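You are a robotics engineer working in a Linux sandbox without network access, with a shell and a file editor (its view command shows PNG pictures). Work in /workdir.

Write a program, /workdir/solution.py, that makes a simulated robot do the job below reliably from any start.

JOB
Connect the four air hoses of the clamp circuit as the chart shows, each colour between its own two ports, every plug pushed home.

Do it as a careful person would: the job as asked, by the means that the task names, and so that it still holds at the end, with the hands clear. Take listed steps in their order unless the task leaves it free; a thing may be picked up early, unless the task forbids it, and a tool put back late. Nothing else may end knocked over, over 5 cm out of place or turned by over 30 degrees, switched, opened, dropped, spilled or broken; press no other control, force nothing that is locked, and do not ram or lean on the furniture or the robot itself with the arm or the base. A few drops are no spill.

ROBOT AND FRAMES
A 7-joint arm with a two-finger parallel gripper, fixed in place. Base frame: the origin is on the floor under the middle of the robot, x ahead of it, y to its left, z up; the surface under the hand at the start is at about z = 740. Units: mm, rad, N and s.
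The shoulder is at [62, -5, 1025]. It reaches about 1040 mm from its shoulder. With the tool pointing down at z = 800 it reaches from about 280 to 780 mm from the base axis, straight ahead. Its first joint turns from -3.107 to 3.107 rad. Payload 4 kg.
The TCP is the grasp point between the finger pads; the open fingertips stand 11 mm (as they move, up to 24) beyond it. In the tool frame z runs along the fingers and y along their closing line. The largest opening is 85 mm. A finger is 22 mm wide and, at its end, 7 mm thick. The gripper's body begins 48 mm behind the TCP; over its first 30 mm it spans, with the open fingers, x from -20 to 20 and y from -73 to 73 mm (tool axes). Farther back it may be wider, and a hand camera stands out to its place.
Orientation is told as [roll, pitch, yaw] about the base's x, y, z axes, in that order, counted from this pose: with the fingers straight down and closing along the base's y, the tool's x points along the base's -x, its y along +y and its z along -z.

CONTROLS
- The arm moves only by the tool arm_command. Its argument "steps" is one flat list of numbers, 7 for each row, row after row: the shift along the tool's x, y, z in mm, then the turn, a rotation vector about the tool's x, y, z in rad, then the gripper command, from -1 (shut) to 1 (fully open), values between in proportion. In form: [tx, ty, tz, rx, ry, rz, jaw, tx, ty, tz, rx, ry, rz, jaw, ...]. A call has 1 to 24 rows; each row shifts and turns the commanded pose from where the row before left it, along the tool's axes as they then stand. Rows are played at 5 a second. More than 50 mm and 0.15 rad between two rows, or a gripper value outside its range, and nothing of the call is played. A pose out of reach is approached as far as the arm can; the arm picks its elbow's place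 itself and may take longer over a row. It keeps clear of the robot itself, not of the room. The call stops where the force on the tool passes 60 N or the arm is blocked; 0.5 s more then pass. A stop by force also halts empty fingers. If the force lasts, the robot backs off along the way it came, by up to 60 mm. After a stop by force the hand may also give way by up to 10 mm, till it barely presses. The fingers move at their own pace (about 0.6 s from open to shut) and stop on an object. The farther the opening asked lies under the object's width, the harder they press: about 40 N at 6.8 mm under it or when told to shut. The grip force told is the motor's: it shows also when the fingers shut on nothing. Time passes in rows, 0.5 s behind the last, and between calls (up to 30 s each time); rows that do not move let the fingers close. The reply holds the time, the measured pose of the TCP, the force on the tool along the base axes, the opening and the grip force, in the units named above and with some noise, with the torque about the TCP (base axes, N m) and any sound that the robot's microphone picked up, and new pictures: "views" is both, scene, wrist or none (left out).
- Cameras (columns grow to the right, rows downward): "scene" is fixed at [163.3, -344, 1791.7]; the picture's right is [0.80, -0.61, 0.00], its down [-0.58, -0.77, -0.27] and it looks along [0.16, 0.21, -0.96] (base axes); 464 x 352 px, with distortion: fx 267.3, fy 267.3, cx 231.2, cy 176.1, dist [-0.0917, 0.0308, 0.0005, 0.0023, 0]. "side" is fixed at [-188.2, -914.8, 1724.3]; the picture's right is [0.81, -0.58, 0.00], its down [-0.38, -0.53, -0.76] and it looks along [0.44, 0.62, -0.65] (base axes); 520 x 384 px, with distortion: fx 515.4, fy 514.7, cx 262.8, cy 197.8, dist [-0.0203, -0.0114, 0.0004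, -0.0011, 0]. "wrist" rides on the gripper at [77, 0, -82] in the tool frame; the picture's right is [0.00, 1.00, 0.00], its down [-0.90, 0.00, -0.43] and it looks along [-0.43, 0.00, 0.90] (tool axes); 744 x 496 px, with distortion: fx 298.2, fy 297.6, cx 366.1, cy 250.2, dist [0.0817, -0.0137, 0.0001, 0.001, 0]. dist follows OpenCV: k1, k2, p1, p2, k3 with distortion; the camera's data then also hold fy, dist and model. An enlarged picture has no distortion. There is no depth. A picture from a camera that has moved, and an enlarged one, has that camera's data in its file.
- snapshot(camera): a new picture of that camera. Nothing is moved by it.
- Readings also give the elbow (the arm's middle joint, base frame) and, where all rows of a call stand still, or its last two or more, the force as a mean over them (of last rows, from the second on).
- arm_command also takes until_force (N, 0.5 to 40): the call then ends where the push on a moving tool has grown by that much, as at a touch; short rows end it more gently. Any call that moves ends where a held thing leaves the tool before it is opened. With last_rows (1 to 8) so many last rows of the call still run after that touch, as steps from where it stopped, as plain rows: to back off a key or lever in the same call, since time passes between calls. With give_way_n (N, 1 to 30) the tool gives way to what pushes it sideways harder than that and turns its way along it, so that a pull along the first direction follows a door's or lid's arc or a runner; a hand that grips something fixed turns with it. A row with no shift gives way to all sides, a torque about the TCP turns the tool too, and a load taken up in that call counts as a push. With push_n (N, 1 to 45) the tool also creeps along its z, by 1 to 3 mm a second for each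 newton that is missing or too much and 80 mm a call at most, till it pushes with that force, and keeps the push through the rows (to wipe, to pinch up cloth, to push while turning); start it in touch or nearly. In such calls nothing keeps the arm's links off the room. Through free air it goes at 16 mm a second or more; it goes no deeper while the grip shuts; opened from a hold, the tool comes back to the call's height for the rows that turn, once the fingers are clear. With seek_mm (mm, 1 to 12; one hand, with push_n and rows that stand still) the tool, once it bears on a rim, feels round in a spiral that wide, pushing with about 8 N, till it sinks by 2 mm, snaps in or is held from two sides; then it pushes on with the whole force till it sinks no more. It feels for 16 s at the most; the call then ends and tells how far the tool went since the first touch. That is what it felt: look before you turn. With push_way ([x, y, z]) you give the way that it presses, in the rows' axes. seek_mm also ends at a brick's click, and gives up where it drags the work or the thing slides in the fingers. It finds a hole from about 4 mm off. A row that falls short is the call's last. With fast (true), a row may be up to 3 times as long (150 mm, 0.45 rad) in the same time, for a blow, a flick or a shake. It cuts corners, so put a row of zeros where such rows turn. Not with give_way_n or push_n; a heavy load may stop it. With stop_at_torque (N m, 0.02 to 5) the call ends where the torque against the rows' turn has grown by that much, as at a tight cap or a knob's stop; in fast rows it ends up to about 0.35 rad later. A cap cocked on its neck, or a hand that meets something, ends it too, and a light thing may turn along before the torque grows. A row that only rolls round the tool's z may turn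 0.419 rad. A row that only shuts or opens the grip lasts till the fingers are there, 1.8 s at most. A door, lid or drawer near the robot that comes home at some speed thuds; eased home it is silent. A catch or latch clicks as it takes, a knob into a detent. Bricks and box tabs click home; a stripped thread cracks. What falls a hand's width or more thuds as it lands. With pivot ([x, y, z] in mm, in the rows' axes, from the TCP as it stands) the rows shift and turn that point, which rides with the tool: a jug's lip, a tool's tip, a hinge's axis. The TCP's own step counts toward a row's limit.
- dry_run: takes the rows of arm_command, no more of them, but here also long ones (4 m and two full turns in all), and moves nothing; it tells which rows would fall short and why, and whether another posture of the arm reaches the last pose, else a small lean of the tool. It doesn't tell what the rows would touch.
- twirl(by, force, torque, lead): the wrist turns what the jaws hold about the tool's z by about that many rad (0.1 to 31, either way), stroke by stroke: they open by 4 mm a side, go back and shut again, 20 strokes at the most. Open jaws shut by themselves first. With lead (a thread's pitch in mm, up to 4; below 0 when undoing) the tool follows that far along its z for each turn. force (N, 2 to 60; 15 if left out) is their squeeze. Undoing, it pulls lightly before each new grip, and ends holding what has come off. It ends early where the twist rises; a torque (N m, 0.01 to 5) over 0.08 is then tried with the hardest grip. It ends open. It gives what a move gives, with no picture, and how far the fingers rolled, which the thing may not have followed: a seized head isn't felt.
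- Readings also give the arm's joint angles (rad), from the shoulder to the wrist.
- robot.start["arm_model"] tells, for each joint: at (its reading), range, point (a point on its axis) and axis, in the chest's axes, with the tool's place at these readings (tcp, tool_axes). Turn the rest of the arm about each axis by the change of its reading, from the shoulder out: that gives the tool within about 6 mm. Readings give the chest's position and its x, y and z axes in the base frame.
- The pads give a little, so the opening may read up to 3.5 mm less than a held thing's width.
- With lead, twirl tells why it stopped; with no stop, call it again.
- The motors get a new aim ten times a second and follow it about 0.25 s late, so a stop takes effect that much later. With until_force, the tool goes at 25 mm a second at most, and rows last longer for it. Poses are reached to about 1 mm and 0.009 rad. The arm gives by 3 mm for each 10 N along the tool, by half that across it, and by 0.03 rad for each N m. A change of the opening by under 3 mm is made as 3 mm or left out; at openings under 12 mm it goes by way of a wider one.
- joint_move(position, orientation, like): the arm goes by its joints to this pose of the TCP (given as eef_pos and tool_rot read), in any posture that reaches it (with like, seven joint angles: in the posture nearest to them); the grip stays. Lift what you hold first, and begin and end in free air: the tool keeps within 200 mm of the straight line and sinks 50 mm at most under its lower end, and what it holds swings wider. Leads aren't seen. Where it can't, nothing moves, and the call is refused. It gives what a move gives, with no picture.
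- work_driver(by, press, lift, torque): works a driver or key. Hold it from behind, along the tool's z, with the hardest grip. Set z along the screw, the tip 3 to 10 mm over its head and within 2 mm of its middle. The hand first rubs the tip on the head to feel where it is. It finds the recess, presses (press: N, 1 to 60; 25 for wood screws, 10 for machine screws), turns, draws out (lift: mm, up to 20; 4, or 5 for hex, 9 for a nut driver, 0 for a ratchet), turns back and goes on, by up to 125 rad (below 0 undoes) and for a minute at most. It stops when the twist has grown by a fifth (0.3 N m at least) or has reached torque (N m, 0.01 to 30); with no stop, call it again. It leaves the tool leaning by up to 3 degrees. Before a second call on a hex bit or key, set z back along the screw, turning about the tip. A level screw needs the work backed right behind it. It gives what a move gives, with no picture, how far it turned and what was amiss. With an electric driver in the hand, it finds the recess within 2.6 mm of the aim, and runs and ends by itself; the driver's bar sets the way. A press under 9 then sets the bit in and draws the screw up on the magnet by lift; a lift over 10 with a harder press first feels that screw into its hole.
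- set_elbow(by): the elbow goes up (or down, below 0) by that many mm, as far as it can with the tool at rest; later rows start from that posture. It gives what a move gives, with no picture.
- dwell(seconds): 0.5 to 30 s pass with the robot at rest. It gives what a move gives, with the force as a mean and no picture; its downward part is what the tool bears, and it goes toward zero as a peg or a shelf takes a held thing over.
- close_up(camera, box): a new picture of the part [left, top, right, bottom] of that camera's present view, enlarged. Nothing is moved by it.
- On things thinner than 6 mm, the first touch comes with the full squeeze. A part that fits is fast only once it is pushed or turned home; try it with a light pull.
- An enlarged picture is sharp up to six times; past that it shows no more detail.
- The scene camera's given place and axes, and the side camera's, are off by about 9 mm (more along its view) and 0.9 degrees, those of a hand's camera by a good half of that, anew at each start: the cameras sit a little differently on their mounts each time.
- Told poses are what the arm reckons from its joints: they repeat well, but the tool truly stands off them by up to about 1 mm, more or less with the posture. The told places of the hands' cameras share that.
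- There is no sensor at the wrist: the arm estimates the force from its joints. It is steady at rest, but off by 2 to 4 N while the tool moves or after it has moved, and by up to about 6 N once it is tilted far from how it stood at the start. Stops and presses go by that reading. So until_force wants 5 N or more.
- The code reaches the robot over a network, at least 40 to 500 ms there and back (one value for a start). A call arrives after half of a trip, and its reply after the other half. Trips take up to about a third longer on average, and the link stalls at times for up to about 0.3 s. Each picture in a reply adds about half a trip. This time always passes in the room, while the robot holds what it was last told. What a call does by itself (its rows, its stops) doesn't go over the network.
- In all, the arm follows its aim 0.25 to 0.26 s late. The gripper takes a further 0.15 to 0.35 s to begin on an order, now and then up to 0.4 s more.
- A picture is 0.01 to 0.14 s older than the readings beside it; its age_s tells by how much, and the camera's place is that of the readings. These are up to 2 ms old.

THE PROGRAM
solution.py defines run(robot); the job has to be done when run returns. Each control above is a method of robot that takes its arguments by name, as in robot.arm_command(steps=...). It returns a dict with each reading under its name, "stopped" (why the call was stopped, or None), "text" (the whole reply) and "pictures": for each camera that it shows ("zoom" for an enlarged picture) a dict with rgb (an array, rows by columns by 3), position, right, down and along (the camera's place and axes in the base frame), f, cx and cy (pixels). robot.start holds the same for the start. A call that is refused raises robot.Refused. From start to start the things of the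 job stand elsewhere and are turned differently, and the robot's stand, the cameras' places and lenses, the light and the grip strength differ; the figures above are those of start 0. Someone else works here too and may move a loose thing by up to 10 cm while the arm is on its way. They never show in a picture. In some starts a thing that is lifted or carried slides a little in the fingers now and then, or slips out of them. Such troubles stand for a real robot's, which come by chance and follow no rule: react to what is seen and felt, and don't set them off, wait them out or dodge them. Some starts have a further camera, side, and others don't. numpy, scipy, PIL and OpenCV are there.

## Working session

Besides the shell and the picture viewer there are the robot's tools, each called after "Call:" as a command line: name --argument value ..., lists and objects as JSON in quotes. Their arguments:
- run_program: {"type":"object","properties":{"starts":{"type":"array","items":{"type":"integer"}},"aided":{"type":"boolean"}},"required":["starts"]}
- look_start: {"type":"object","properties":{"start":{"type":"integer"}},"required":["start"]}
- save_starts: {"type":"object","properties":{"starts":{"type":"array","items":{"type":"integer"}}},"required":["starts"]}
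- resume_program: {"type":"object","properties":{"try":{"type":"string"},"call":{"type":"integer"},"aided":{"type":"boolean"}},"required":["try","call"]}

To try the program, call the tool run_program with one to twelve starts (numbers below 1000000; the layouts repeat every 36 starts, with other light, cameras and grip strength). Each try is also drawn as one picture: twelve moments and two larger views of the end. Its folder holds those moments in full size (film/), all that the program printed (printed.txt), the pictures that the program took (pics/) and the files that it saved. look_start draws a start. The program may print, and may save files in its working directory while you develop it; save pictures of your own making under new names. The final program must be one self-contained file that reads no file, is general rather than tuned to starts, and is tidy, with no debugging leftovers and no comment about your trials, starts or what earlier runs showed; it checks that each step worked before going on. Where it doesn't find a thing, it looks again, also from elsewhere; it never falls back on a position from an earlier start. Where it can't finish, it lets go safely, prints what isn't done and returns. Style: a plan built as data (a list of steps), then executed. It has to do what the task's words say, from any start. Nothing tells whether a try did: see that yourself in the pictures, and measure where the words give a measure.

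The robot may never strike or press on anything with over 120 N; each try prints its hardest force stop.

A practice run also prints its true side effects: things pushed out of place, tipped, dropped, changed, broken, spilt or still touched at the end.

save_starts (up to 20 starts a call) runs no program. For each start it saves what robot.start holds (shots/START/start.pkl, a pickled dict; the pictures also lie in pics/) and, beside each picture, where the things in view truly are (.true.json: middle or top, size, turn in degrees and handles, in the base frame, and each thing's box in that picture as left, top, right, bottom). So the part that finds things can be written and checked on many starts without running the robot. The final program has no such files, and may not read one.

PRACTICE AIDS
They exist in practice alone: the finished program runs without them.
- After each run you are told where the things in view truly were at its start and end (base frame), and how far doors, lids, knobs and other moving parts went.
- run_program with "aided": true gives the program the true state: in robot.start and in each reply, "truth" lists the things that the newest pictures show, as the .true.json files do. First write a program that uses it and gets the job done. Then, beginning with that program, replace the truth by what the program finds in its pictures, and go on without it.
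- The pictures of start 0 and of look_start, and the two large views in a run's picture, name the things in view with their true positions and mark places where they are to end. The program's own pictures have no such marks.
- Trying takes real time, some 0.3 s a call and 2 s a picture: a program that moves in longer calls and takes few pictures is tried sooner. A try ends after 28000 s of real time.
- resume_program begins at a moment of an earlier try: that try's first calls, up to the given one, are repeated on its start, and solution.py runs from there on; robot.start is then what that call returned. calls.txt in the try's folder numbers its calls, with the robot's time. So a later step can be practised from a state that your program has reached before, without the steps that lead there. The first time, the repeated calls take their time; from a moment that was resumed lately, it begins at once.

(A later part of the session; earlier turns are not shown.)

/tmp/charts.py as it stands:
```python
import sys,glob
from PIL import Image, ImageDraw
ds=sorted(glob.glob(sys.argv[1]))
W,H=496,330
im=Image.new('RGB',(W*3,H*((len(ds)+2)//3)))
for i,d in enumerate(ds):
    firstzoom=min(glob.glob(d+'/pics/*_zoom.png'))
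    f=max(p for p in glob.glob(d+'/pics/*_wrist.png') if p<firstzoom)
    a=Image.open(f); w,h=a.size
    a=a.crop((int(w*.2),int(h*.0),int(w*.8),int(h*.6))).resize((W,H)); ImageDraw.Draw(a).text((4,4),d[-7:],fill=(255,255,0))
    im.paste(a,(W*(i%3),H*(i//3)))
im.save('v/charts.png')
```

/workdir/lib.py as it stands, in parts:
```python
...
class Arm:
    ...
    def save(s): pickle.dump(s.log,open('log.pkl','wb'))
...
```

```bash
cd /workdir && cat src/c_plugs.py
```

```text
# ------------------------------------------------------------------ finding plugs and hoses
# Where a plug's colour ends (at the stem, before and behind the ferrule): the place along its axis,
# the outer and inner radius there, and how far to either side the edge is looked for.
ARCS = [(SLEEVE_HALF, SHOULDER_RADIUS, STEM_RADIUS, (0.5, 1.2, 2, 4.2, 5, 5.6, 6.1)),
        (-SLEEVE_HALF, SHOULDER_RADIUS, FERRULE_RADIUS, (0.5, 1.5, 2.5, 3.3, 4, 5.7, 6.2)),
        (FERRULE_END, NECK_RADIUS, HOSE_RADIUS, np.linspace(0.1, 1, 7))]
ARC_OF = np.repeat([0, 1, 2], 14)


class Plug:
    """The middle of a plug's sleeve and the axis towards its stem."""

    def __init__(self, middle, axis):
        self.middle, self.axis = np.array(middle, float), unit(axis)

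    def at(self, along):
        return self.middle + np.multiply.outer(along, self.axis)

    def moved(self, T):
        return Plug(carried(T, self.middle), T[:3, :3] @ self.axis)

    def off(self, other):
        return (np.linalg.norm(self.middle - other.middle),
                np.arccos(np.clip(self.axis @ other.axis, -1, 1)))


def corners(box):
    return np.array(list(itertools.product(*box)), float)


def ramp(values, low, high):
    return ((values - low) / (high - low)).clip(0, 1)


class Tint:
    """One hose colour in one view.

    share (0 to 1) says where it is, body also where other hoses cross it, and strength marks its edges."""

    def __init__(self, view, colour, board):
        self.view = view
        rgb = balanced(view.rgb)
        hue, saturation, value = cv2.split(cv2.cvtColor(cv2.GaussianBlur(rgb, (0, 0), 0.6), cv2.COLOR_RGB2HSV))
        off = (hue - HUES[colour] + 180) % 360 - 180
        if colour == "yellow":
            share = ramp(off, -8, -4) * ramp(off, 22, 14) * ramp(saturation, 0.35, 0.6)
            alike, strict = BRASS_PARTS, ramp(off + 25 * (saturation - 0.72), -3.5, -0.5)
        else:
            share = ramp(np.abs(off), 22, 12) * ramp(saturation, 0.25, 0.5)
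            alike, strict = [SUPPLY] * (colour == "blue"), ramp(off + 25 * (saturation - 0.66), -3.5, -0.5)
        doubtful = np.zeros(hue.shape, np.uint8)
        for box in alike:
            points = carried(board, corners(box))
            if view.depth(points).max() > 10:
                cv2.fillConvexPoly(doubtful, cv2.convexHull(view.pixels(points).round().astype(np.int32)), 1)
        doubtful = cv2.dilate(doubtful, np.ones((5, 5), np.uint8)) > 0
        gate = np.where(doubtful, strict, 1) * ramp(value, 14, 30)
        self.share = (share * gate).astype(np.float32)
        other = cv2.dilate(((saturation > 0.4) & (np.abs(off) > 30)).astype(np.uint8), np.ones((5, 5)))
        self.body = np.maximum(self.share, other * cv2.morphologyEx(self.share, cv2.MORPH_CLOSE, np.ones((13, 13))))
        pure = cv2.cvtColor(np.float32([[[HUES[colour], 1, 1]]]), cv2.COLOR_HSV2RGB)[0, 0]
        near = cv2.dilate(self.share, np.ones((5, 5), np.uint8))
        self.strength = ((rgb @ unit(pure - pure.mean())).clip(0) * np.where(doubtful, strict, near)).astype(np.float32)

    def ridge(self):
        """Pixels along the middle of the coloured lines."""
        thickness = cv2.distanceTransform((self.share > 0.5).astype(np.uint8), cv2.DIST_L2, cv2.DIST_MASK_PRECISE)
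        rows, columns = np.nonzero((thickness >= cv2.dilate(thickness, np.ones((3, 3))) - 0.5) & (thickness > 0))
        return np.c_[columns, rows][::1 + len(rows) // 1500]

    def blobs(self, z):
        """The middles of patches that are as thick as a sleeve at about this height."""
        view = self.view
        solid = cv2.morphologyEx((self.body > 0.5).astype(np.uint8), cv2.MORPH_CLOSE, np.ones((2, 2), np.uint8))
        solid = np.roll(solid, (-1, -1), axis=(0, 1))
        thickness = cv2.distanceTransform(solid, cv2.DIST_L2, cv2.DIST_MASK_PRECISE)
        rows, columns = np.nonzero(thickness > 1.5)
        depth = view.depth(view.at_height(np.c_[columns, rows], z))
        core = np.zeros(solid.shape, bool)
        core[rows, columns] = (depth > 0) & (thickness[rows, columns] * depth / view.f[0] > 4.2)
        labels, count = ndimage.label(ndimage.binary_dilation(core, iterations=2))
        return np.array(ndimage.center_of_mass(core, labels, range(1, count + 1))).reshape(-1, 2)[:, ::-1]


def outline(plug, eye):
    """Points on the sleeve's outline as seen from the eye, and points a little outside them."""
    to_eye = eye - plug.middle
    height = to_eye @ plug.axis
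    front = across(plug.axis, unit(to_eye))
    side = np.cross(plug.axis, front)
    edge = np.arccos(min(1.0, RIB_RADIUS / max(to_eye @ front, 1e-6)))
    points, outwards = [], []
    for sign in (1, -1):
        spoke = np.cos(edge) * front + sign * np.sin(edge) * side
        points.append(plug.at(np.linspace(-11, 11, 12)) + RIB_RADIUS * spoke)
        outwards.append(np.tile(spoke, (12, 1)))
        angles = np.linspace(-1.15, 1.15, 11)[:, None] + np.pi * (sign * height > SLEEVE_HALF)
        spokes = np.cos(angles) * front + np.sin(angles) * side
        rim = plug.at(sign * (SLEEVE_HALF - 0.15)) + RIM_RADIUS * spokes
        normal = unit(np.cross(np.cross(plug.axis, spokes), rim - eye))
        points.append(rim)
        outwards.append(normal * np.sign(np.sum(normal * (rim - plug.middle), axis=1))[:, None])
    return np.concatenate(points), np.concatenate(outwards)


def end_arcs(plug, eye):
    """Points on the three arcs where the colour ends, and their outward directions."""
    front = across(plug.axis, unit(eye - plug.middle))
    side = np.cross(plug.axis, front)
    height = (eye - plug.middle) @ plug.axis
    points = []
    for along, outer, inner, aside in ARCS:
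        y = np.outer(aside, [1, -1]).reshape(-1, 1)
        near = np.sqrt(outer ** 2 - y * y)
        if (height - along) * along > 0:          # the end face shows; the rear one is too pale to count
            near = np.where(np.abs(y) < inner, np.sqrt(np.abs(inner ** 2 - y * y)), -near * np.sign(along))
        points.append(plug.at(along) + y * side + near * front)
    return np.concatenate(points), np.array([plug.axis, -plug.axis, plug.axis])[ARC_OF]


def edges_near(plug, tint, reach, shape=outline):
    """The outline's points, their outward normals, the colour's edge beside each, and which have one."""
    view = tint.view
    points, outwards = shape(plug, view.eye)
    pixels = view.pixels(points)
    normals = unit(view.pixels(points + outwards) - pixels)
    scale = view.f[0] / max(view.depth(plug.middle), 20.0)
    width = max(1.0, 0.2 * scale)
    steps = np.arange(-max(reach * scale, 2.0), max(reach * scale, 2.0) + 0.1, width / 4)
    line = pixels[:, None] + steps[:, None] * normals[:, None]
    inner, outer = (sample(tint.strength, line + s * width * normals[:, None]) for s in (-1, 1))
    inside, outside = (sample(tint.share, line + s * 2 * width * normals[:, None]) for s in (-1, 1))
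    drop = (inner - outer).clip(0) * (inside > 0.5) * (outside < 0.6)
    weight = (drop - 0.7 * drop.max(axis=1, keepdims=True)).clip(0)
    weight *= np.abs(steps - steps[drop.argmax(axis=1)][:, None]) < 1.5 * width
    offset = weight @ steps / weight.sum(axis=1).clip(1e-6)
    found = (drop.max(axis=1) > 3) & view.shows(pixels)
    return points, normals, pixels + offset[:, None] * normals, found, np.abs(offset) / scale


def agreement(plug, tint):
    """The share of the sleeve's outline that lies on the colour's edges."""
    *_, found, off = edges_near(plug, tint, 1.5)
    return np.mean(found & (off < 0.8))


def fit_sleeve(plug, tints, reaches=(4, 2.5, 1.5, 1), level=False):
    """The plug moved onto the colour's edges, and the share of its outline that lies on them.

    With level it keeps its height and its slope."""
    free = np.array([1, 1, not level, 1, not level])
    for reach in reaches:
        seen = [(tint.view, *edges_near(plug, tint, reach)[:4]) for tint in tints]
        if sum(found.sum() for *_, found in seen) < 8:
            return plug, 0.0
        first = across(plug.axis)
        tilts = np.stack([first, np.cross(plug.axis, first)])

        def change(x, plug=plug, tilts=tilts):
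            R = turn((free * x)[3:] @ tilts / 13)
            return pose(R, plug.middle + (free * x)[:3] - R @ plug.middle)

        def misses(x, plug=plug, seen=seen):
            T = change(x)
            parts = [np.sum((view.pixels(carried(T, points[found])) - edge[found]) * normals[found], axis=1)
                     * view.depth(plug.middle) / view.f[0] for view, points, normals, edge, found in seen]
            return np.concatenate(parts + [x * 0.02])

        plug = plug.moved(change(least_squares(misses, np.zeros(5), loss="cauchy", f_scale=0.15 * reach,
                                               diff_step=1e-4, max_nfev=12).x))
    return plug, np.mean(sorted(agreement(plug, tint) for tint in tints)[-2:])


def best_axis(middle, tints):
    """The direction in which a sleeve about this middle best matches the coloured patches."""
    k = np.arange(300) + 0.5
    z = k / len(k)
    axes = np.c_[np.sqrt(1 - z * z) * np.cos(2.4 * k), np.sqrt(1 - z * z) * np.sin(2.4 * k), z]
    score = np.zeros(len(axes))
    for tint in tints:
        sight = unit(middle - tint.view.eye)
        plane = np.stack([across(sight), np.cross(sight, across(sight))])
        offsets = level_grid(np.zeros(3), 16, 1.0).reshape(-1, 3)[:, :2] @ plane
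        cosine = np.abs(axes @ sight)[:, None]
        side = unit(np.cross(axes, sight))
        room = SLEEVE_RADIUS ** 2 - (side @ offsets.T) ** 2
        length = SLEEVE_HALF * np.sqrt(1 - cosine ** 2) + cosine * np.sqrt(room.clip(0))
        inside = (room > 0) & (np.abs(np.cross(side, sight) @ offsets.T) < length)
        score += inside @ (sample(tint.body, tint.view.pixels(middle + offsets)) - 0.5)
    return axes[score.argmax()]


def hose_behind(plug, tints):
    """How much more hose shows behind the plug than before it, from -1 to 1."""
    along = np.linspace(26, 36, 6)
    votes = []
    for tint in tints:
        side = unit(np.cross(plug.axis, tint.view.eye - plug.middle))
        spread = np.multiply.outer(np.outer(1 + 0.25 * (along - 26), np.linspace(-1, 1, 7)), side)
        ends = [tint.view.pixels(plug.at(sign * along)[:, None] + spread) for sign in (-1, 1)]
        behind, before = (sample(tint.share, end).max(axis=1).mean() for end in ends)
        votes.append(behind - before)
    return np.mean(votes)


def crossing(eyes, rays):
    """The point nearest to these rays and how far it is from them."""
    squares = np.eye(3) - rays[:, :, None] * rays[:, None, :]
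    point = np.linalg.solve(squares.sum(axis=0) + 1e-9 * np.eye(3), np.einsum("nij,nj->i", squares, eyes))
    return point, np.linalg.norm(np.einsum("nij,nj->ni", squares, point - eyes), axis=1).max()


def find_plugs(tints, board):
    """The plugs of one colour that at least two views agree on, best first."""
    bench = board[2, 3]
    rays = [tint.view.rays(tint.blobs(bench + 10)) for tint in tints]
    guesses = []
    for i, j in itertools.combinations(range(len(tints)), 2):
        for a, b in itertools.product(rays[i], rays[j]):
            point, miss = crossing(np.array([tints[i].view.eye, tints[j].view.eye]), np.array([a, b]))
            x, y, z = carried(inverse(board), point)
            on_chart = x > CHART_FOOT[0] and CHART_SPAN[0] < y < CHART_SPAN[1]
            if miss < 4 and a @ b < 0.985 and -2 < z < 150 and not on_chart:
                guesses.append((miss, point))
    plugs, tried = [], []
    for _, point in sorted(guesses, key=lambda guess: guess[0])[:24]:
        if any(np.linalg.norm(point - other) < 4 for other in tried):
            continue
        tried.append(point)
        plug, quality = fit_sleeve(Plug(point, best_axis(point, tints)), tints)
        behind = hose_behind(plug, tints)
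        if quality > 0.5 and plug.middle[2] > bench + 4:
            plug = Plug(plug.middle, plug.axis * (1 if behind >= 0 else -1))
            plug.quality, plug.sureness = quality, abs(behind)
            plugs.append(plug)
    kept = []
    for plug in sorted(plugs, key=lambda plug: -plug.quality):
        if all(plug.off(other)[0] > 13 for other in kept):
            kept.append(plug)
    return kept


def thinned(points):
    """One of the points for each cube of 4 mm."""
    return points[np.unique(np.round(points / 4), axis=0, return_index=True)[1]]


def hose_points(tints, board):
    """Points that show the colour in all of the views."""
    shares = [(tint.view, cv2.GaussianBlur(tint.share, (0, 0), 1.5)) for tint in tints]
    clouds = [np.zeros((0, 3))]
    for tint in tints:
        if len(pixels := tint.ridge()):
            low, high = (tint.view.at_height(pixels, board[2, 3] + z) for z in (-5, 165))
            points = np.linspace(low, high, 170, axis=1)
            votes = np.min([sample(share, view.pixels(points)) for view, share in shares], axis=0)
            votes = ndimage.gaussian_filter1d(votes, 2, axis=1, mode="constant") * np.linspace(1, 0.9, 170)
            clouds.append(points[np.arange(len(points)), votes.argmax(axis=1)][votes.max(axis=1) > 0.35])
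    return thinned(np.concatenate(clouds))


def stretches(cloud):
    """The middles and directions of the places where the points lie in a line."""
    found = []
    for point in cloud:
        near = cloud[np.linalg.norm(cloud - point, axis=1) < 14]
        middle = near.mean(axis=0)
        if len(near) > 4 and all(np.linalg.norm(middle - other) > 12 for other, _ in found):
            _, spread, axes = np.linalg.svd(near - middle)
            if spread[1] < 0.25 * spread[0]:
                found.append((middle, axes[0]))
    return found


def passing_side(cloud, place):
    """The level direction to the side on which a hose passes right by this place, or None."""
    near = (cloud[np.linalg.norm((cloud - place) * [1, 1, 2], axis=1) < 38] - place)[:, :2]
    if len(near) < 5:
        return None
    along, out = np.linalg.svd(near - near.mean(axis=0))[2]
    beside = np.polyfit(near @ along, near @ out, 2)[-1]
    return np.r_[out, 0] * np.copysign(1, beside) if abs(beside) < 13 else None


def measure_held(held, tool, tint):
    """The gripped plug in the tool frame from the ends of its sleeve, or None if they are not seen."""
    view, inward = tint.view, np.cross([0, 1, 0], held.axis)
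    scale = view.f[0] / view.depth(carried(tool, held.middle))
    _, normals, edges, found, _ = edges_near(held.moved(tool), tint, 7, end_arcs)
    usable = np.bincount(ARC_OF, found) >= (6, 9, 6)
    if not usable[1]:
        return None
    if usable[0]:                                 # colour beside the front edge is a hose that crosses it
        beside = scale * np.array(list(itertools.product((-9.5, 9.5), range(4))))
        usable[0] = sample(tint.share, np.median(edges[found & (ARC_OF == 0)], axis=0) + beside).max() < 0.5
    found &= usable[ARC_OF]
    # Unknown: how far the plug has slid along and across and has turned, and how far each arc's edge is misplaced.
    spread = np.array([3.0, 1.0, 0.1, 0.25, 0.25, 0.25])
    weights = np.r_[np.array([1, 1, 0.3])[ARC_OF][found], 4, 4, 2, 4, 4, 4]

    def slid(x):
        return Plug(held.middle + x[0] * held.axis + x[1] * inward, np.cos(x[2]) * held.axis + np.sin(x[2]) * inward)

    def offsets(x):
        points = end_arcs(slid(x).moved(tool), view.eye)[0]
        return np.sum((view.pixels(points) - edges) * normals, axis=1) / scale + x[3:][ARC_OF]

    def misses(x):
        off = np.r_[offsets(x)[found] / 0.15, x / spread]
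        return np.sign(off) * np.sqrt(weights * np.log1p(off * off / 2))

    slide = np.median(offsets(np.zeros(6))[found & (ARC_OF == 1)])
    fits = [least_squares(misses, [slide, 0, turned, 0, 0, 0], x_scale=spread, ftol=1e-3)
            for turned in (-0.4, 0, 0.3, 0.7, 1.1)]
    best = min(fits, key=lambda fit: fit.cost)
    return slid(best.x) if best.cost < 30 else None


def height_over(home, tints):
    """How far a plug stands above its home, from the top of its sleeve; None if it is not there."""
    heights, covers = [], []
    for tint in tints:
        view = tint.view
        front = across(home.axis, unit(view.eye - home.middle))
        flank = home.at(np.linspace(-10, 6, 9))[:, None] + np.outer(np.arange(-5, 6), np.cross(home.axis, front))
        covers.append(sample(tint.share, view.pixels(flank + 5 * front)).mean())
        points, _, edges, found, _ = edges_near(home.moved(pose(place=3 * UP)), tint, 5, end_arcs)
        found &= (ARC_OF == 1) & (np.linalg.norm((points - home.middle)[:, :2], axis=1) < FERRULE_RADIUS + 0.1)
        if found.sum() > 5 and unit(view.eye - home.middle)[2] < 0.87:
            pixels = view.pixels(points)
            up = view.pixels(points + UP) - pixels
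            heights.append(3 + np.median((np.sum((edges - pixels) * up, axis=1) / np.sum(up * up, axis=1))[found]))
    return np.quantile(heights or [0.0], 0.5, method="lower") if np.mean(sorted(covers)[-2:]) > 0.5 else None


def read_legend(view, board):
    """The colour of each line of the chart's legend, or None if the view does not show all four clearly."""
    slope = np.subtract(CHART_TOP, CHART_FOOT)
    plane = np.array([[0, 1, 0], unit([slope[0], 0, slope[1]])])
    patch, slips = (level_grid(np.zeros(3), half, 3.0)[..., :2].reshape(-1, 2) for half in (3, 21))
    places = np.array(list(LEGEND.values()))[:, None, None] + (slips[:, None] + patch * [4, 1]) @ plane
    pixels = view.pixels(carried(board, places))
    shares = {colour: sample(Tint(view, colour, board).share, pixels).mean(axis=-1) for colour in HUES}
    score, colours = max((np.min([shares[colour][line] for line, colour in enumerate(colours)], axis=0).max(), colours)
                         for colours in itertools.permutations(HUES))
    return dict(zip(LEGEND, colours)) if score > 0.6 else None
```

Call:
run_program --starts '[720,721,722,723,724,726,727,729,730,732,734,740]' --aided false

```text
start 720: the program ran to its end; ended at 1304 s after 532 calls; force stops 0; side effects: none; picture: runs/056_start720/film.png
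truly, at the start (base frame, mm): blue air hose middle [669.0, -470.0, 743.0]; blue hose plug middle [587.0, -402.0, 747.0], turned 123.0 degrees; blue hose plug middle [661.0, -364.0, 747.0], turned 114.0 degrees; red air hose middle [301.0, 282.0, 743.0]; red hose plug middle [312.0, 176.0, 747.0], turned 126.0 degrees; red hose plug middle [385.0, 217.0, 747.0], turned 120.0 degrees; yellow air hose middle [414.0, -473.0, 743.0]; yellow hose plug middle [441.0, -370.0, 747.0], turned 53.0 degrees; yellow hose plug middle [507.0, -422.0, 747.0], turned 40.0 degrees; green air hose middle [501.0, 257.0, 743.0]; green hose plug middle [442.0, 168.0, 747.0], turned 69.0 degrees; green hose plug middle [525.0, 154.0, 747.0], turned 60.0 degrees
truly, at the end (base frame, mm): blue air hose middle [378.0, 44.0, 868.0]; blue hose plug middle [400.0, 70.0, 810.0], turned 76.0 degrees; blue hose plug middle [388.0, -50.0, 810.0], turned 17.0 degrees; red air hose middle [444.0, -117.0, 881.0]; red hose plug middle [452.0, -23.0, 810.0], turned -44.0 degrees; red hose plug middle [388.0, -160.0, 810.0], turned 105.0 degrees; yellow air hose middle [434.0, -188.0, 811.0]; yellow hose plug middle [388.0, -215.0, 810.0], turned -119.0 degrees; yellow hose plug middle [472.0, -150.0, 811.0], turned 15.0 degrees; green air hose middle [445.0, -166.0, 859.0]; green hose plug middle [452.0, -76.0, 810.0], turned -30.0 degrees; green hose plug middle [472.0, -245.0, 811.0], turned 180.0 degrees
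All four hoses are connected.

start 721: the program ran to its end; ended at 2164 s after 930 calls; force stops 0; side effects: none; picture: runs/056_start721/film.png
truly, at the start (base frame, mm): blue air hose middle [253.0, -734.0, 743.0]; blue hose plug middle [321.0, -652.0, 747.0], turned 33.0 degrees; blue hose plug middle [359.0, -727.0, 747.0], turned 24.0 degrees; red air hose middle [610.0, -92.0, 743.0]; red hose plug middle [526.0, -159.0, 747.0], turned 69.0 degrees; red hose plug middle [601.0, -198.0, 747.0], turned 62.0 degrees; yellow air hose middle [-29.0, -614.0, 743.0]; yellow hose plug middle [59.0, -553.0, 747.0], turned 13.0 degrees; yellow hose plug middle [76.0, -636.0, 747.0], turned 0.0 degrees; green air hose middle [695.0, -238.0, 743.0]; green hose plug middle [633.0, -324.0, 747.0], turned 68.0 degrees; green hose plug middle [715.0, -342.0, 747.0], turned 97.0 degrees
truly, at the end (base frame, mm): blue air hose middle [437.0, -356.0, 834.0]; blue hose plug middle [381.0, -380.0, 810.0], turned -28.0 degrees; blue hose plug middle [474.0, -304.0, 810.0], turned 75.0 degrees; red air hose middle [386.0, -473.0, 851.0]; red hose plug middle [303.0, -458.0, 810.0], turned 120.0 degrees; red hose plug middle [444.0, -407.0, 810.0], turned 45.0 degrees; yellow air hose middle [289.0, -535.0, 820.0]; yellow hose plug middle [264.0, -497.0, 810.0], turned -149.0 degrees; yellow hose plug middle [369.0, -510.0, 810.0], turned 146.0 degrees; green air hose middle [338.0, -501.0, 850.0]; green hose plug middle [407.0, -444.0, 810.0], turned 45.0 degrees; green hose plug middle [302.0, -577.0, 810.0], turned 33.0 degrees
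green hose: the stem did not find the bore
All four hoses are connected.

start 722: the program ran to its end; ended at 1345 s after 531 calls; force stops 0; side effects: none; picture: runs/056_start722/film.png
truly, at the start (base frame, mm): blue air hose middle [636.0, -312.0, 743.0]; blue hose plug middle [584.0, -219.0, 747.0], turned 101.0 degrees; blue hose plug middle [668.0, -210.0, 747.0], turned 93.0 degrees; red air hose middle [345.0, 336.0, 743.0]; red hose plug middle [302.0, 238.0, 747.0], turned 97.0 degrees; red hose plug middle [386.0, 238.0, 747.0], turned 90.0 degrees; yellow air hose middle [398.0, -452.0, 743.0]; yellow hose plug middle [325.0, -373.0, 747.0], turned 111.0 degrees; yellow hose plug middle [404.0, -345.0, 747.0], turned 98.0 degrees; green air hose middle [464.0, 342.0, 743.0]; green hose plug middle [470.0, 236.0, 747.0], turned 107.0 degrees; green hose plug middle [545.0, 273.0, 747.0], turned 136.0 degrees
truly, at the end (base frame, mm): blue air hose middle [442.0, 96.0, 845.0]; blue hose plug middle [450.0, 120.0, 810.0], turned -33.0 degrees; blue hose plug middle [438.0, 0.0, 810.0], turned 149.0 degrees; red air hose middle [488.0, -51.0, 825.0]; red hose plug middle [438.0, -110.0, 810.0], turned 75.0 degrees; red hose plug middle [502.0, 26.0, 810.0], turned 104.0 degrees; yellow air hose middle [472.0, -102.0, 820.0]; yellow hose plug middle [438.0, -165.0, 810.0], turned -88.0 degrees; yellow hose plug middle [522.0, -100.0, 810.0], turned 16.0 degrees; green air hose middle [518.0, -97.0, 821.0]; green hose plug middle [522.0, -195.0, 810.0], turned -164.0 degrees; green hose plug middle [502.0, -26.0, 810.0], turned 105.0 degrees
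All four hoses are connected.

start 723: the program ran to its end; ended at 1164 s after 475 calls; force stops 0; side effects: none; picture: runs/056_start723/film.png
truly, at the start (base frame, mm): blue air hose middle [542.0, -474.0, 743.0]; blue hose plug middle [537.0, -367.0, 747.0], turned 75.0 degrees; blue hose plug middle [615.0, -396.0, 747.0], turned 67.0 degrees; red air hose middle [333.0, 203.0, 743.0]; red hose plug middle [257.0, 128.0, 747.0], turned 75.0 degrees; red hose plug middle [335.0, 97.0, 747.0], turned 69.0 degrees; yellow air hose middle [230.0, -445.0, 743.0]; yellow hose plug middle [252.0, -340.0, 747.0], turned -7.0 degrees; yellow hose plug middle [321.0, -388.0, 747.0], turned -13.0 degrees; green air hose middle [538.0, 249.0, 743.0]; green hose plug middle [496.0, 151.0, 747.0], turned 80.0 degrees; green hose plug middle [580.0, 151.0, 747.0], turned 110.0 degrees
truly, at the end (base frame, mm): blue air hose middle [394.0, -40.0, 818.0]; blue hose plug middle [388.0, -100.0, 810.0], turned -39.0 degrees; blue hose plug middle [400.0, 20.0, 810.0], turned 61.0 degrees; red air hose middle [409.0, -138.0, 825.0]; red hose plug middle [388.0, -210.0, 810.0], turned 75.0 degrees; red hose plug middle [452.0, -74.0, 810.0], turned 90.0 degrees; yellow air hose middle [432.0, -245.0, 809.0]; yellow hose plug middle [388.0, -265.0, 810.0], turned -120.0 degrees; yellow hose plug middle [472.0, -200.0, 810.0], turned 16.0 degrees; green air hose middle [460.0, -197.0, 832.0]; green hose plug middle [472.0, -295.0, 810.0], turned -180.0 degrees; green hose plug middle [452.0, -126.0, 810.0], turned 75.0 degrees
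yellow hose: it is not between the fingers as it should be
All four hoses are connected.

start 724: the program ran to its end; ended at 1552 s after 650 calls; force stops 0; side effects: none; picture: runs/056_start724/film.png
truly, at the start (base frame, mm): blue air hose middle [107.0, -769.0, 743.0]; blue hose plug middle [185.0, -697.0, 747.0], turned 25.0 degrees; blue hose plug middle [213.0, -776.0, 747.0], turned 16.0 degrees; red air hose middle [537.0, -91.0, 743.0]; red hose plug middle [439.0, -133.0, 747.0], turned 54.0 degrees; red hose plug middle [500.0, -191.0, 747.0], turned 47.0 degrees; yellow air hose middle [9.0, -635.0, 743.0]; yellow hose plug middle [75.0, -551.0, 747.0], turned 29.0 degrees; yellow hose plug middle [115.0, -625.0, 747.0], turned 17.0 degrees; green air hose middle [745.0, -261.0, 743.0]; green hose plug middle [647.0, -303.0, 747.0], turned 37.0 degrees; green hose plug middle [708.0, -361.0, 747.0], turned 66.0 degrees
truly, at the end (base frame, mm): blue air hose middle [459.0, -364.0, 851.0]; blue hose plug middle [474.0, -304.0, 811.0], turned -45.0 degrees; blue hose plug middle [381.0, -380.0, 810.0], turned -120.0 degrees; red air hose middle [384.0, -462.0, 827.0]; red hose plug middle [303.0, -458.0, 810.0], turned 62.0 degrees; red hose plug middle [444.0, -407.0, 810.0], turned 44.0 degrees; yellow air hose middle [306.0, -496.0, 834.0]; yellow hose plug middle [264.0, -497.0, 810.0], turned -118.0 degrees; yellow hose plug middle [369.0, -510.0, 810.0], turned 119.0 degrees; green air hose middle [367.0, -509.0, 821.0]; green hose plug middle [302.0, -578.0, 810.0], turned -179.0 degrees; green hose plug middle [407.0, -444.0, 810.0], turned 45.0 degrees
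All four hoses are connected.

start 726: the program ran to its end; ended at 1480 s after 566 calls; force stops 0; side effects: none; picture: runs/056_start726/film.png
truly, at the start (base frame, mm): blue air hose middle [545.0, -434.0, 743.0]; blue hose plug middle [473.0, -355.0, 747.0], turned 114.0 degrees; blue hose plug middle [553.0, -328.0, 747.0], turned 106.0 degrees; red air hose middle [328.0, 269.0, 743.0]; red hose plug middle [248.0, 198.0, 747.0], turned 65.0 degrees; red hose plug middle [324.0, 162.0, 747.0], turned 58.0 degrees; yellow air hose middle [367.0, -455.0, 743.0]; yellow hose plug middle [342.0, -350.0, 747.0], turned 81.0 degrees; yellow hose plug middle [425.0, -365.0, 747.0], turned 68.0 degrees; green air hose middle [405.0, 356.0, 743.0]; green hose plug middle [344.0, 269.0, 747.0], turned -103.0 degrees; green hose plug middle [427.0, 252.0, 747.0], turned -28.0 degrees
truly, at the end (base frame, mm): blue air hose middle [364.0, 67.0, 870.0]; blue hose plug middle [400.0, 120.0, 810.0], turned 91.0 degrees; blue hose plug middle [388.0, 0.0, 810.0], turned 150.0 degrees; red air hose middle [444.0, -58.0, 827.0]; red hose plug middle [388.0, -110.0, 810.0], turned 76.0 degrees; red hose plug middle [452.0, 26.0, 810.0], turned 105.0 degrees; yellow air hose middle [461.0, -137.0, 821.0]; yellow hose plug middle [388.0, -165.0, 810.0], turned -103.0 degrees; yellow hose plug middle [472.0, -100.0, 811.0], turned -90.0 degrees; green air hose middle [476.0, -101.0, 817.0]; green hose plug middle [472.0, -195.0, 810.0], turned -150.0 degrees; green hose plug middle [452.0, -26.0, 810.0], turned 120.0 degrees
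yellow hose: the stem is not where it should be
All four hoses are connected.

start 727: the program ran to its end; ended at 973 s after 408 calls; force stops 0; side effects: none; picture: runs/056_start727/film.png
truly, at the start (base frame, mm): blue air hose middle [512.0, -489.0, 743.0]; blue hose plug middle [505.0, -382.0, 747.0], turned 76.0 degrees; blue hose plug middle [585.0, -410.0, 747.0], turned 67.0 degrees; red air hose middle [231.0, 281.0, 743.0]; red hose plug middle [254.0, 176.0, 747.0], turned -171.0 degrees; red hose plug middle [322.0, 225.0, 747.0], turned -169.0 degrees; yellow air hose middle [390.0, -460.0, 743.0]; yellow hose plug middle [367.0, -355.0, 747.0], turned 80.0 degrees; yellow hose plug middle [450.0, -372.0, 747.0], turned 67.0 degrees; green air hose middle [503.0, 312.0, 743.0]; green hose plug middle [450.0, 220.0, 747.0], turned 73.0 degrees; green hose plug middle [533.0, 210.0, 747.0], turned 103.0 degrees
truly, at the end (base frame, mm): blue air hose middle [384.0, -8.0, 823.0]; blue hose plug middle [400.0, 70.0, 810.0], turned 75.0 degrees; blue hose plug middle [387.0, -50.0, 810.0], turned 150.0 degrees; red air hose middle [438.0, -100.0, 825.0]; red hose plug middle [388.0, -160.0, 810.0], turned 75.0 degrees; red hose plug middle [452.0, -24.0, 810.0], turned 90.0 degrees; yellow air hose middle [440.0, -221.0, 865.0]; yellow hose plug middle [388.0, -215.0, 810.0], turned -105.0 degrees; yellow hose plug middle [472.0, -150.0, 810.0], turned -29.0 degrees; green air hose middle [460.0, -146.0, 830.0]; green hose plug middle [472.0, -245.0, 810.0], turned -165.0 degrees; green hose plug middle [452.0, -76.0, 810.0], turned 75.0 degrees
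All four hoses are connected.

start 729: the program ran to its end; ended at 1235 s after 523 calls; force stops 0; side effects: none; picture: runs/056_start729/film.png
truly, at the start (base frame, mm): blue air hose middle [590.0, -470.0, 743.0]; blue hose plug middle [590.0, -363.0, 747.0], turned 72.0 degrees; blue hose plug middle [667.0, -396.0, 747.0], turned 64.0 degrees; red air hose middle [302.0, 204.0, 743.0]; red hose plug middle [304.0, 97.0, 747.0], turned 123.0 degrees; red hose plug middle [381.0, 132.0, 747.0], turned 116.0 degrees; yellow air hose middle [328.0, -494.0, 743.0]; yellow hose plug middle [346.0, -388.0, 747.0], turned 58.0 degrees; yellow hose plug middle [416.0, -433.0, 747.0], turned 46.0 degrees; green air hose middle [594.0, 210.0, 743.0]; green hose plug middle [512.0, 143.0, 747.0], turned 53.0 degrees; green hose plug middle [586.0, 104.0, 747.0], turned 82.0 degrees
truly, at the end (base frame, mm): blue air hose middle [412.0, -12.0, 848.0]; blue hose plug middle [450.0, 20.0, 810.0], turned 76.0 degrees; blue hose plug middle [437.0, -100.0, 810.0], turned 105.0 degrees; red air hose middle [493.0, -153.0, 831.0]; red hose plug middle [438.0, -210.0, 810.0], turned 76.0 degrees; red hose plug middle [502.0, -74.0, 810.0], turned 89.0 degrees; yellow air hose middle [468.0, -216.0, 844.0]; yellow hose plug middle [438.0, -265.0, 810.0], turned -88.0 degrees; yellow hose plug middle [522.0, -200.0, 810.0], turned 150.0 degrees; green air hose middle [522.0, -201.0, 822.0]; green hose plug middle [522.0, -295.0, 810.0], turned -179.0 degrees; green hose plug middle [502.0, -126.0, 810.0], turned 124.0 degrees
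blue hose: it is not between the fingers as it should be
All four hoses are connected.

start 730: the program ran to its end; ended at 1660 s after 590 calls; force stops 0; side effects: none; picture: runs/056_start730/film.png
truly, at the start (base frame, mm): blue air hose middle [640.0, -342.0, 743.0]; blue hose plug middle [571.0, -260.0, 747.0], turned 112.0 degrees; blue hose plug middle [652.0, -236.0, 747.0], turned 103.0 degrees; red air hose middle [391.0, 397.0, 743.0]; red hose plug middle [307.0, 330.0, 747.0], turned 68.0 degrees; red hose plug middle [381.0, 290.0, 747.0], turned 62.0 degrees; yellow air hose middle [415.0, -366.0, 743.0]; yellow hose plug middle [354.0, -278.0, 747.0], turned 103.0 degrees; yellow hose plug middle [436.0, -261.0, 747.0], turned 90.0 degrees; green air hose middle [516.0, 421.0, 743.0]; green hose plug middle [479.0, 321.0, 747.0], turned 83.0 degrees; green hose plug middle [563.0, 326.0, 747.0], turned 113.0 degrees
truly, at the end (base frame, mm): blue air hose middle [414.0, 139.0, 859.0]; blue hose plug middle [450.0, 170.0, 810.0], turned -14.0 degrees; blue hose plug middle [438.0, 50.0, 810.0], turned -168.0 degrees; red air hose middle [495.0, -19.0, 848.0]; red hose plug middle [438.0, -60.0, 810.0], turned 105.0 degrees; red hose plug middle [502.0, 77.0, 810.0], turned 106.0 degrees; yellow air hose middle [466.0, -46.0, 833.0]; yellow hose plug middle [438.0, -115.0, 810.0], turned -89.0 degrees; yellow hose plug middle [522.0, -50.0, 810.0], turned 30.0 degrees; green air hose middle [501.0, -68.0, 847.0]; green hose plug middle [502.0, 24.0, 810.0], turned 1.0 degrees; green hose plug middle [522.0, -145.0, 810.0], turned -149.0 degrees
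All four hoses are connected.

start 732: the program ran to its end; ended at 1164 s after 443 calls; force stops 0; side effects: none; picture: runs/056_start732/film.png
truly, at the start (base frame, mm): blue air hose middle [380.0, -414.0, 743.0]; blue hose plug middle [360.0, -309.0, 747.0], turned 81.0 degrees; blue hose plug middle [442.0, -328.0, 747.0], turned 68.0 degrees; red air hose middle [309.0, 306.0, 743.0]; red hose plug middle [250.0, 217.0, 747.0], turned 87.0 degrees; red hose plug middle [333.0, 202.0, 747.0], turned 80.0 degrees; yellow air hose middle [372.0, -412.0, 745.0]; yellow hose plug middle [319.0, -321.0, 747.0], turned -159.0 degrees; yellow hose plug middle [405.0, -307.0, 747.0], turned 168.0 degrees; green air hose middle [614.0, 281.0, 743.0]; green hose plug middle [522.0, 229.0, 747.0], turned 43.0 degrees; green hose plug middle [588.0, 178.0, 747.0], turned 72.0 degrees
truly, at the end (base frame, mm): blue air hose middle [384.0, 65.0, 828.0]; blue hose plug middle [388.0, 0.0, 810.0], turned -74.0 degrees; blue hose plug middle [400.0, 120.0, 810.0], turned -31.0 degrees; red air hose middle [437.0, -64.0, 889.0]; red hose plug middle [452.0, 26.0, 810.0], turned -71.0 degrees; red hose plug middle [388.0, -110.0, 810.0], turned 105.0 degrees; yellow air hose middle [461.0, -168.0, 877.0]; yellow hose plug middle [388.0, -165.0, 810.0], turned -104.0 degrees; yellow hose plug middle [472.0, -100.0, 810.0], turned -16.0 degrees; green air hose middle [457.0, -97.0, 833.0]; green hose plug middle [472.0, -195.0, 810.0], turned -165.0 degrees; green hose plug middle [451.0, -26.0, 810.0], turned 76.0 degrees
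All four hoses are connected.

start 734: the program ran to its end; ended at 1358 s after 508 calls; force stops 0; side effects: none; picture: runs/056_start734/film.png
truly, at the start (base frame, mm): blue air hose middle [659.0, -494.0, 743.0]; blue hose plug middle [596.0, -407.0, 747.0], turned 108.0 degrees; blue hose plug middle [678.0, -389.0, 747.0], turned 100.0 degrees; red air hose middle [464.0, 255.0, 743.0]; red hose plug middle [414.0, 160.0, 747.0], turned 92.0 degrees; red hose plug middle [497.0, 153.0, 747.0], turned 86.0 degrees; yellow air hose middle [439.0, -522.0, 743.0]; yellow hose plug middle [358.0, -452.0, 747.0], turned 117.0 degrees; yellow hose plug middle [433.0, -416.0, 747.0], turned 104.0 degrees; green air hose middle [603.0, 236.0, 743.0]; green hose plug middle [553.0, 142.0, 747.0], turned 75.0 degrees; green hose plug middle [637.0, 135.0, 747.0], turned 105.0 degrees
truly, at the end (base frame, mm): blue air hose middle [453.0, -61.0, 859.0]; blue hose plug middle [500.0, 20.0, 810.0], turned -105.0 degrees; blue hose plug middle [488.0, -100.0, 810.0], turned -120.0 degrees; red air hose middle [548.0, -152.0, 823.0]; red hose plug middle [488.0, -210.0, 811.0], turned -179.0 degrees; red hose plug middle [552.0, -74.0, 810.0], turned 101.0 degrees; yellow air hose middle [558.0, -264.0, 831.0]; yellow hose plug middle [572.0, -200.0, 810.0], turned -30.0 degrees; yellow hose plug middle [488.0, -265.0, 810.0], turned -88.0 degrees; green air hose middle [576.0, -201.0, 822.0]; green hose plug middle [572.0, -295.0, 810.0], turned -179.0 degrees; green hose plug middle [552.0, -126.0, 810.0], turned 150.0 degrees
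All four hoses are connected.

start 740: the program ran to its end; ended at 1831 s after 619 calls; force stops 0; side effects: none; picture: runs/056_start740/film.png
truly, at the start (base frame, mm): blue air hose middle [218.0, -819.0, 743.0]; blue hose plug middle [258.0, -720.0, 747.0], turned 50.0 degrees; blue hose plug middle [317.0, -780.0, 747.0], turned 41.0 degrees; red air hose middle [544.0, -90.0, 743.0]; red hose plug middle [475.0, -171.0, 747.0], turned 80.0 degrees; red hose plug middle [555.0, -196.0, 747.0], turned 74.0 degrees; yellow air hose middle [58.0, -640.0, 743.0]; yellow hose plug middle [62.0, -533.0, 747.0], turned 66.0 degrees; yellow hose plug middle [138.0, -568.0, 747.0], turned 53.0 degrees; green air hose middle [705.0, -295.0, 743.0]; green hose plug middle [612.0, -347.0, 747.0], turned 43.0 degrees; green hose plug middle [678.0, -398.0, 747.0], turned 72.0 degrees
truly, at the end (base frame, mm): blue air hose middle [411.0, -332.0, 818.0]; blue hose plug middle [474.0, -304.0, 810.0], turned -31.0 degrees; blue hose plug middle [381.0, -380.0, 810.0], turned 15.0 degrees; red air hose middle [362.0, -418.0, 886.0]; red hose plug middle [444.0, -407.0, 810.0], turned -41.0 degrees; red hose plug middle [303.0, -458.0, 811.0], turned -45.0 degrees; yellow air hose middle [327.0, -549.0, 837.0]; yellow hose plug middle [264.0, -497.0, 810.0], turned -120.0 degrees; yellow hose plug middle [369.0, -510.0, 810.0], turned 74.0 degrees; green air hose middle [340.0, -527.0, 838.0]; green hose plug middle [302.0, -577.0, 810.0], turned 136.0 degrees; green hose plug middle [408.0, -444.0, 810.0], turned -135.0 degrees
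All four hoses are connected.
```

```bash
cd /workdir && python3 - <<'EOF'
s=open('/tmp/chk.py').read()
i=s.index('E={'); j=s.index('for s,e')
s=s[:i]+'''E={720:[400,70,388,-50,452,-23,388,-160,388,-215,472,-150,452,-76,472,-245],
721:[381,-380,474,-304,303,-458,444,-407,264,-497,369,-510,407,-444,302,-577],
722:[450,120,438,0,438,-110,502,26,438,-165,522,-100,522,-195,502,-26],
723:[388,-100,400,20,388,-210,452,-74,388,-265,472,-200,472,-295,452,-126],
724:[474,-304,381,-380,303,-458,444,-407,264,-497,369,-510,302,-578,407,-444],
726:[400,120,388,0,388,-110,452,26,388,-165,472,-100,472,-195,452,-26],
727:[400,70,387,-50,388,-160,452,-24,388,-215,472,-150,472,-245,452,-76],
729:[450,20,437,-100,438,-210,502,-74,438,-265,522,-200,522,-295,502,-126],
730:[450,170,438,50,438,-60,502,77,438,-115,522,-50,502,24,522,-145],
732:[388,0,400,120,452,26,388,-110,388,-165,472,-100,472,-195,451,-26],
734:[500,20,488,-100,488,-210,552,-74,572,-200,488,-265,572,-295,552,-126],
740:[474,-304,381,-380,444,-407,303,-458,264,-497,369,-510,302,-577,408,-444]}
'''+s[j:]
exec(s)
EOF
python3 /tmp/charts.py 'runs/056_start*'; python3 -c "
from PIL import Image
i=Image.open('v/charts.png'); i.resize((i.width*2//3,i.height*2//3)).save('v/charts.png')"; cmp solution.py runs/056_start740/solution.py && cmp solution.py runs/054_start20/solution.py && echo same; grep -n "pickle\|truth\|[^_]open(\|imwrite" solution.py; grep -n "print(" solution.py
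```

```text
720 [0.9 0. ]
721 [  0.5 -45.1]
722 [0. 0.]
723 [0. 0.]
724 [  0.5 -45. ]
726 [0. 0.]
727 [0.8 0. ]
729 [0.8 0. ]
730 [0.9 0. ]
732 [0.9 0. ]
734 [0. 0.]
740 [  0.5 -45.1]
same
1946:                print(f"{colour} hose: {trouble}")
1978:    print("Not done: " + "; ".join(map(str, undone.values())) if undone else "All four hoses are connected.")
```

View /workdir/v/charts.png

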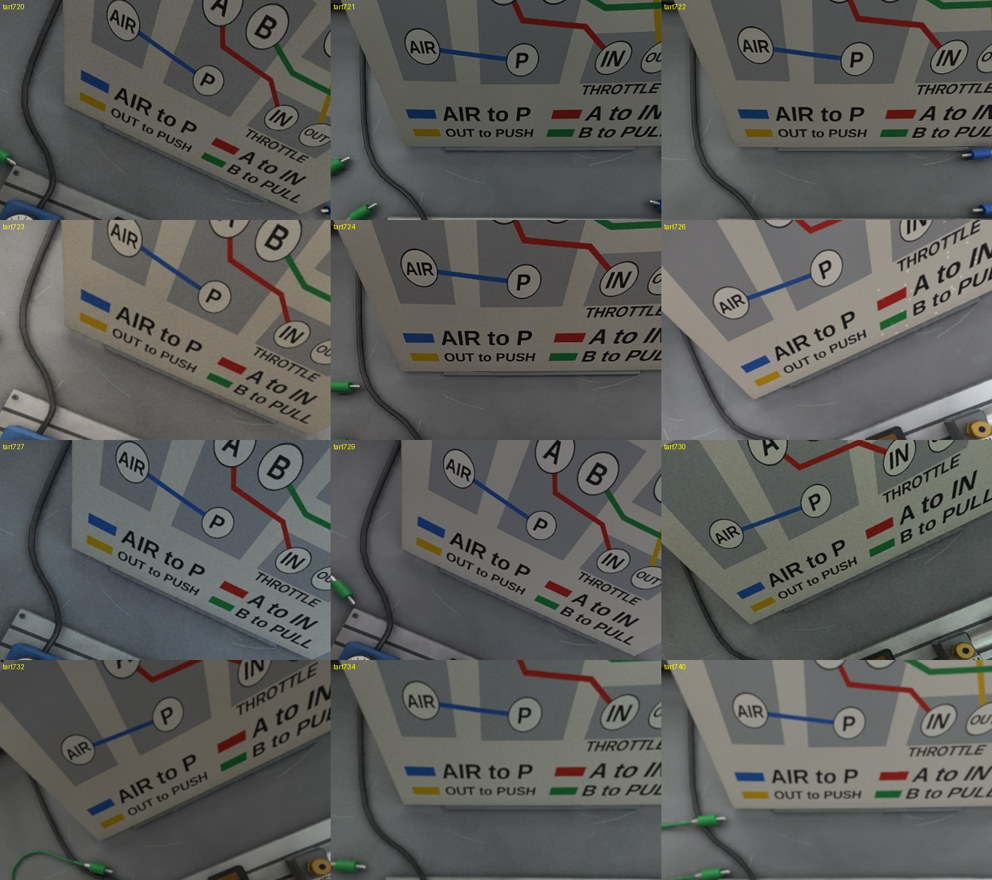

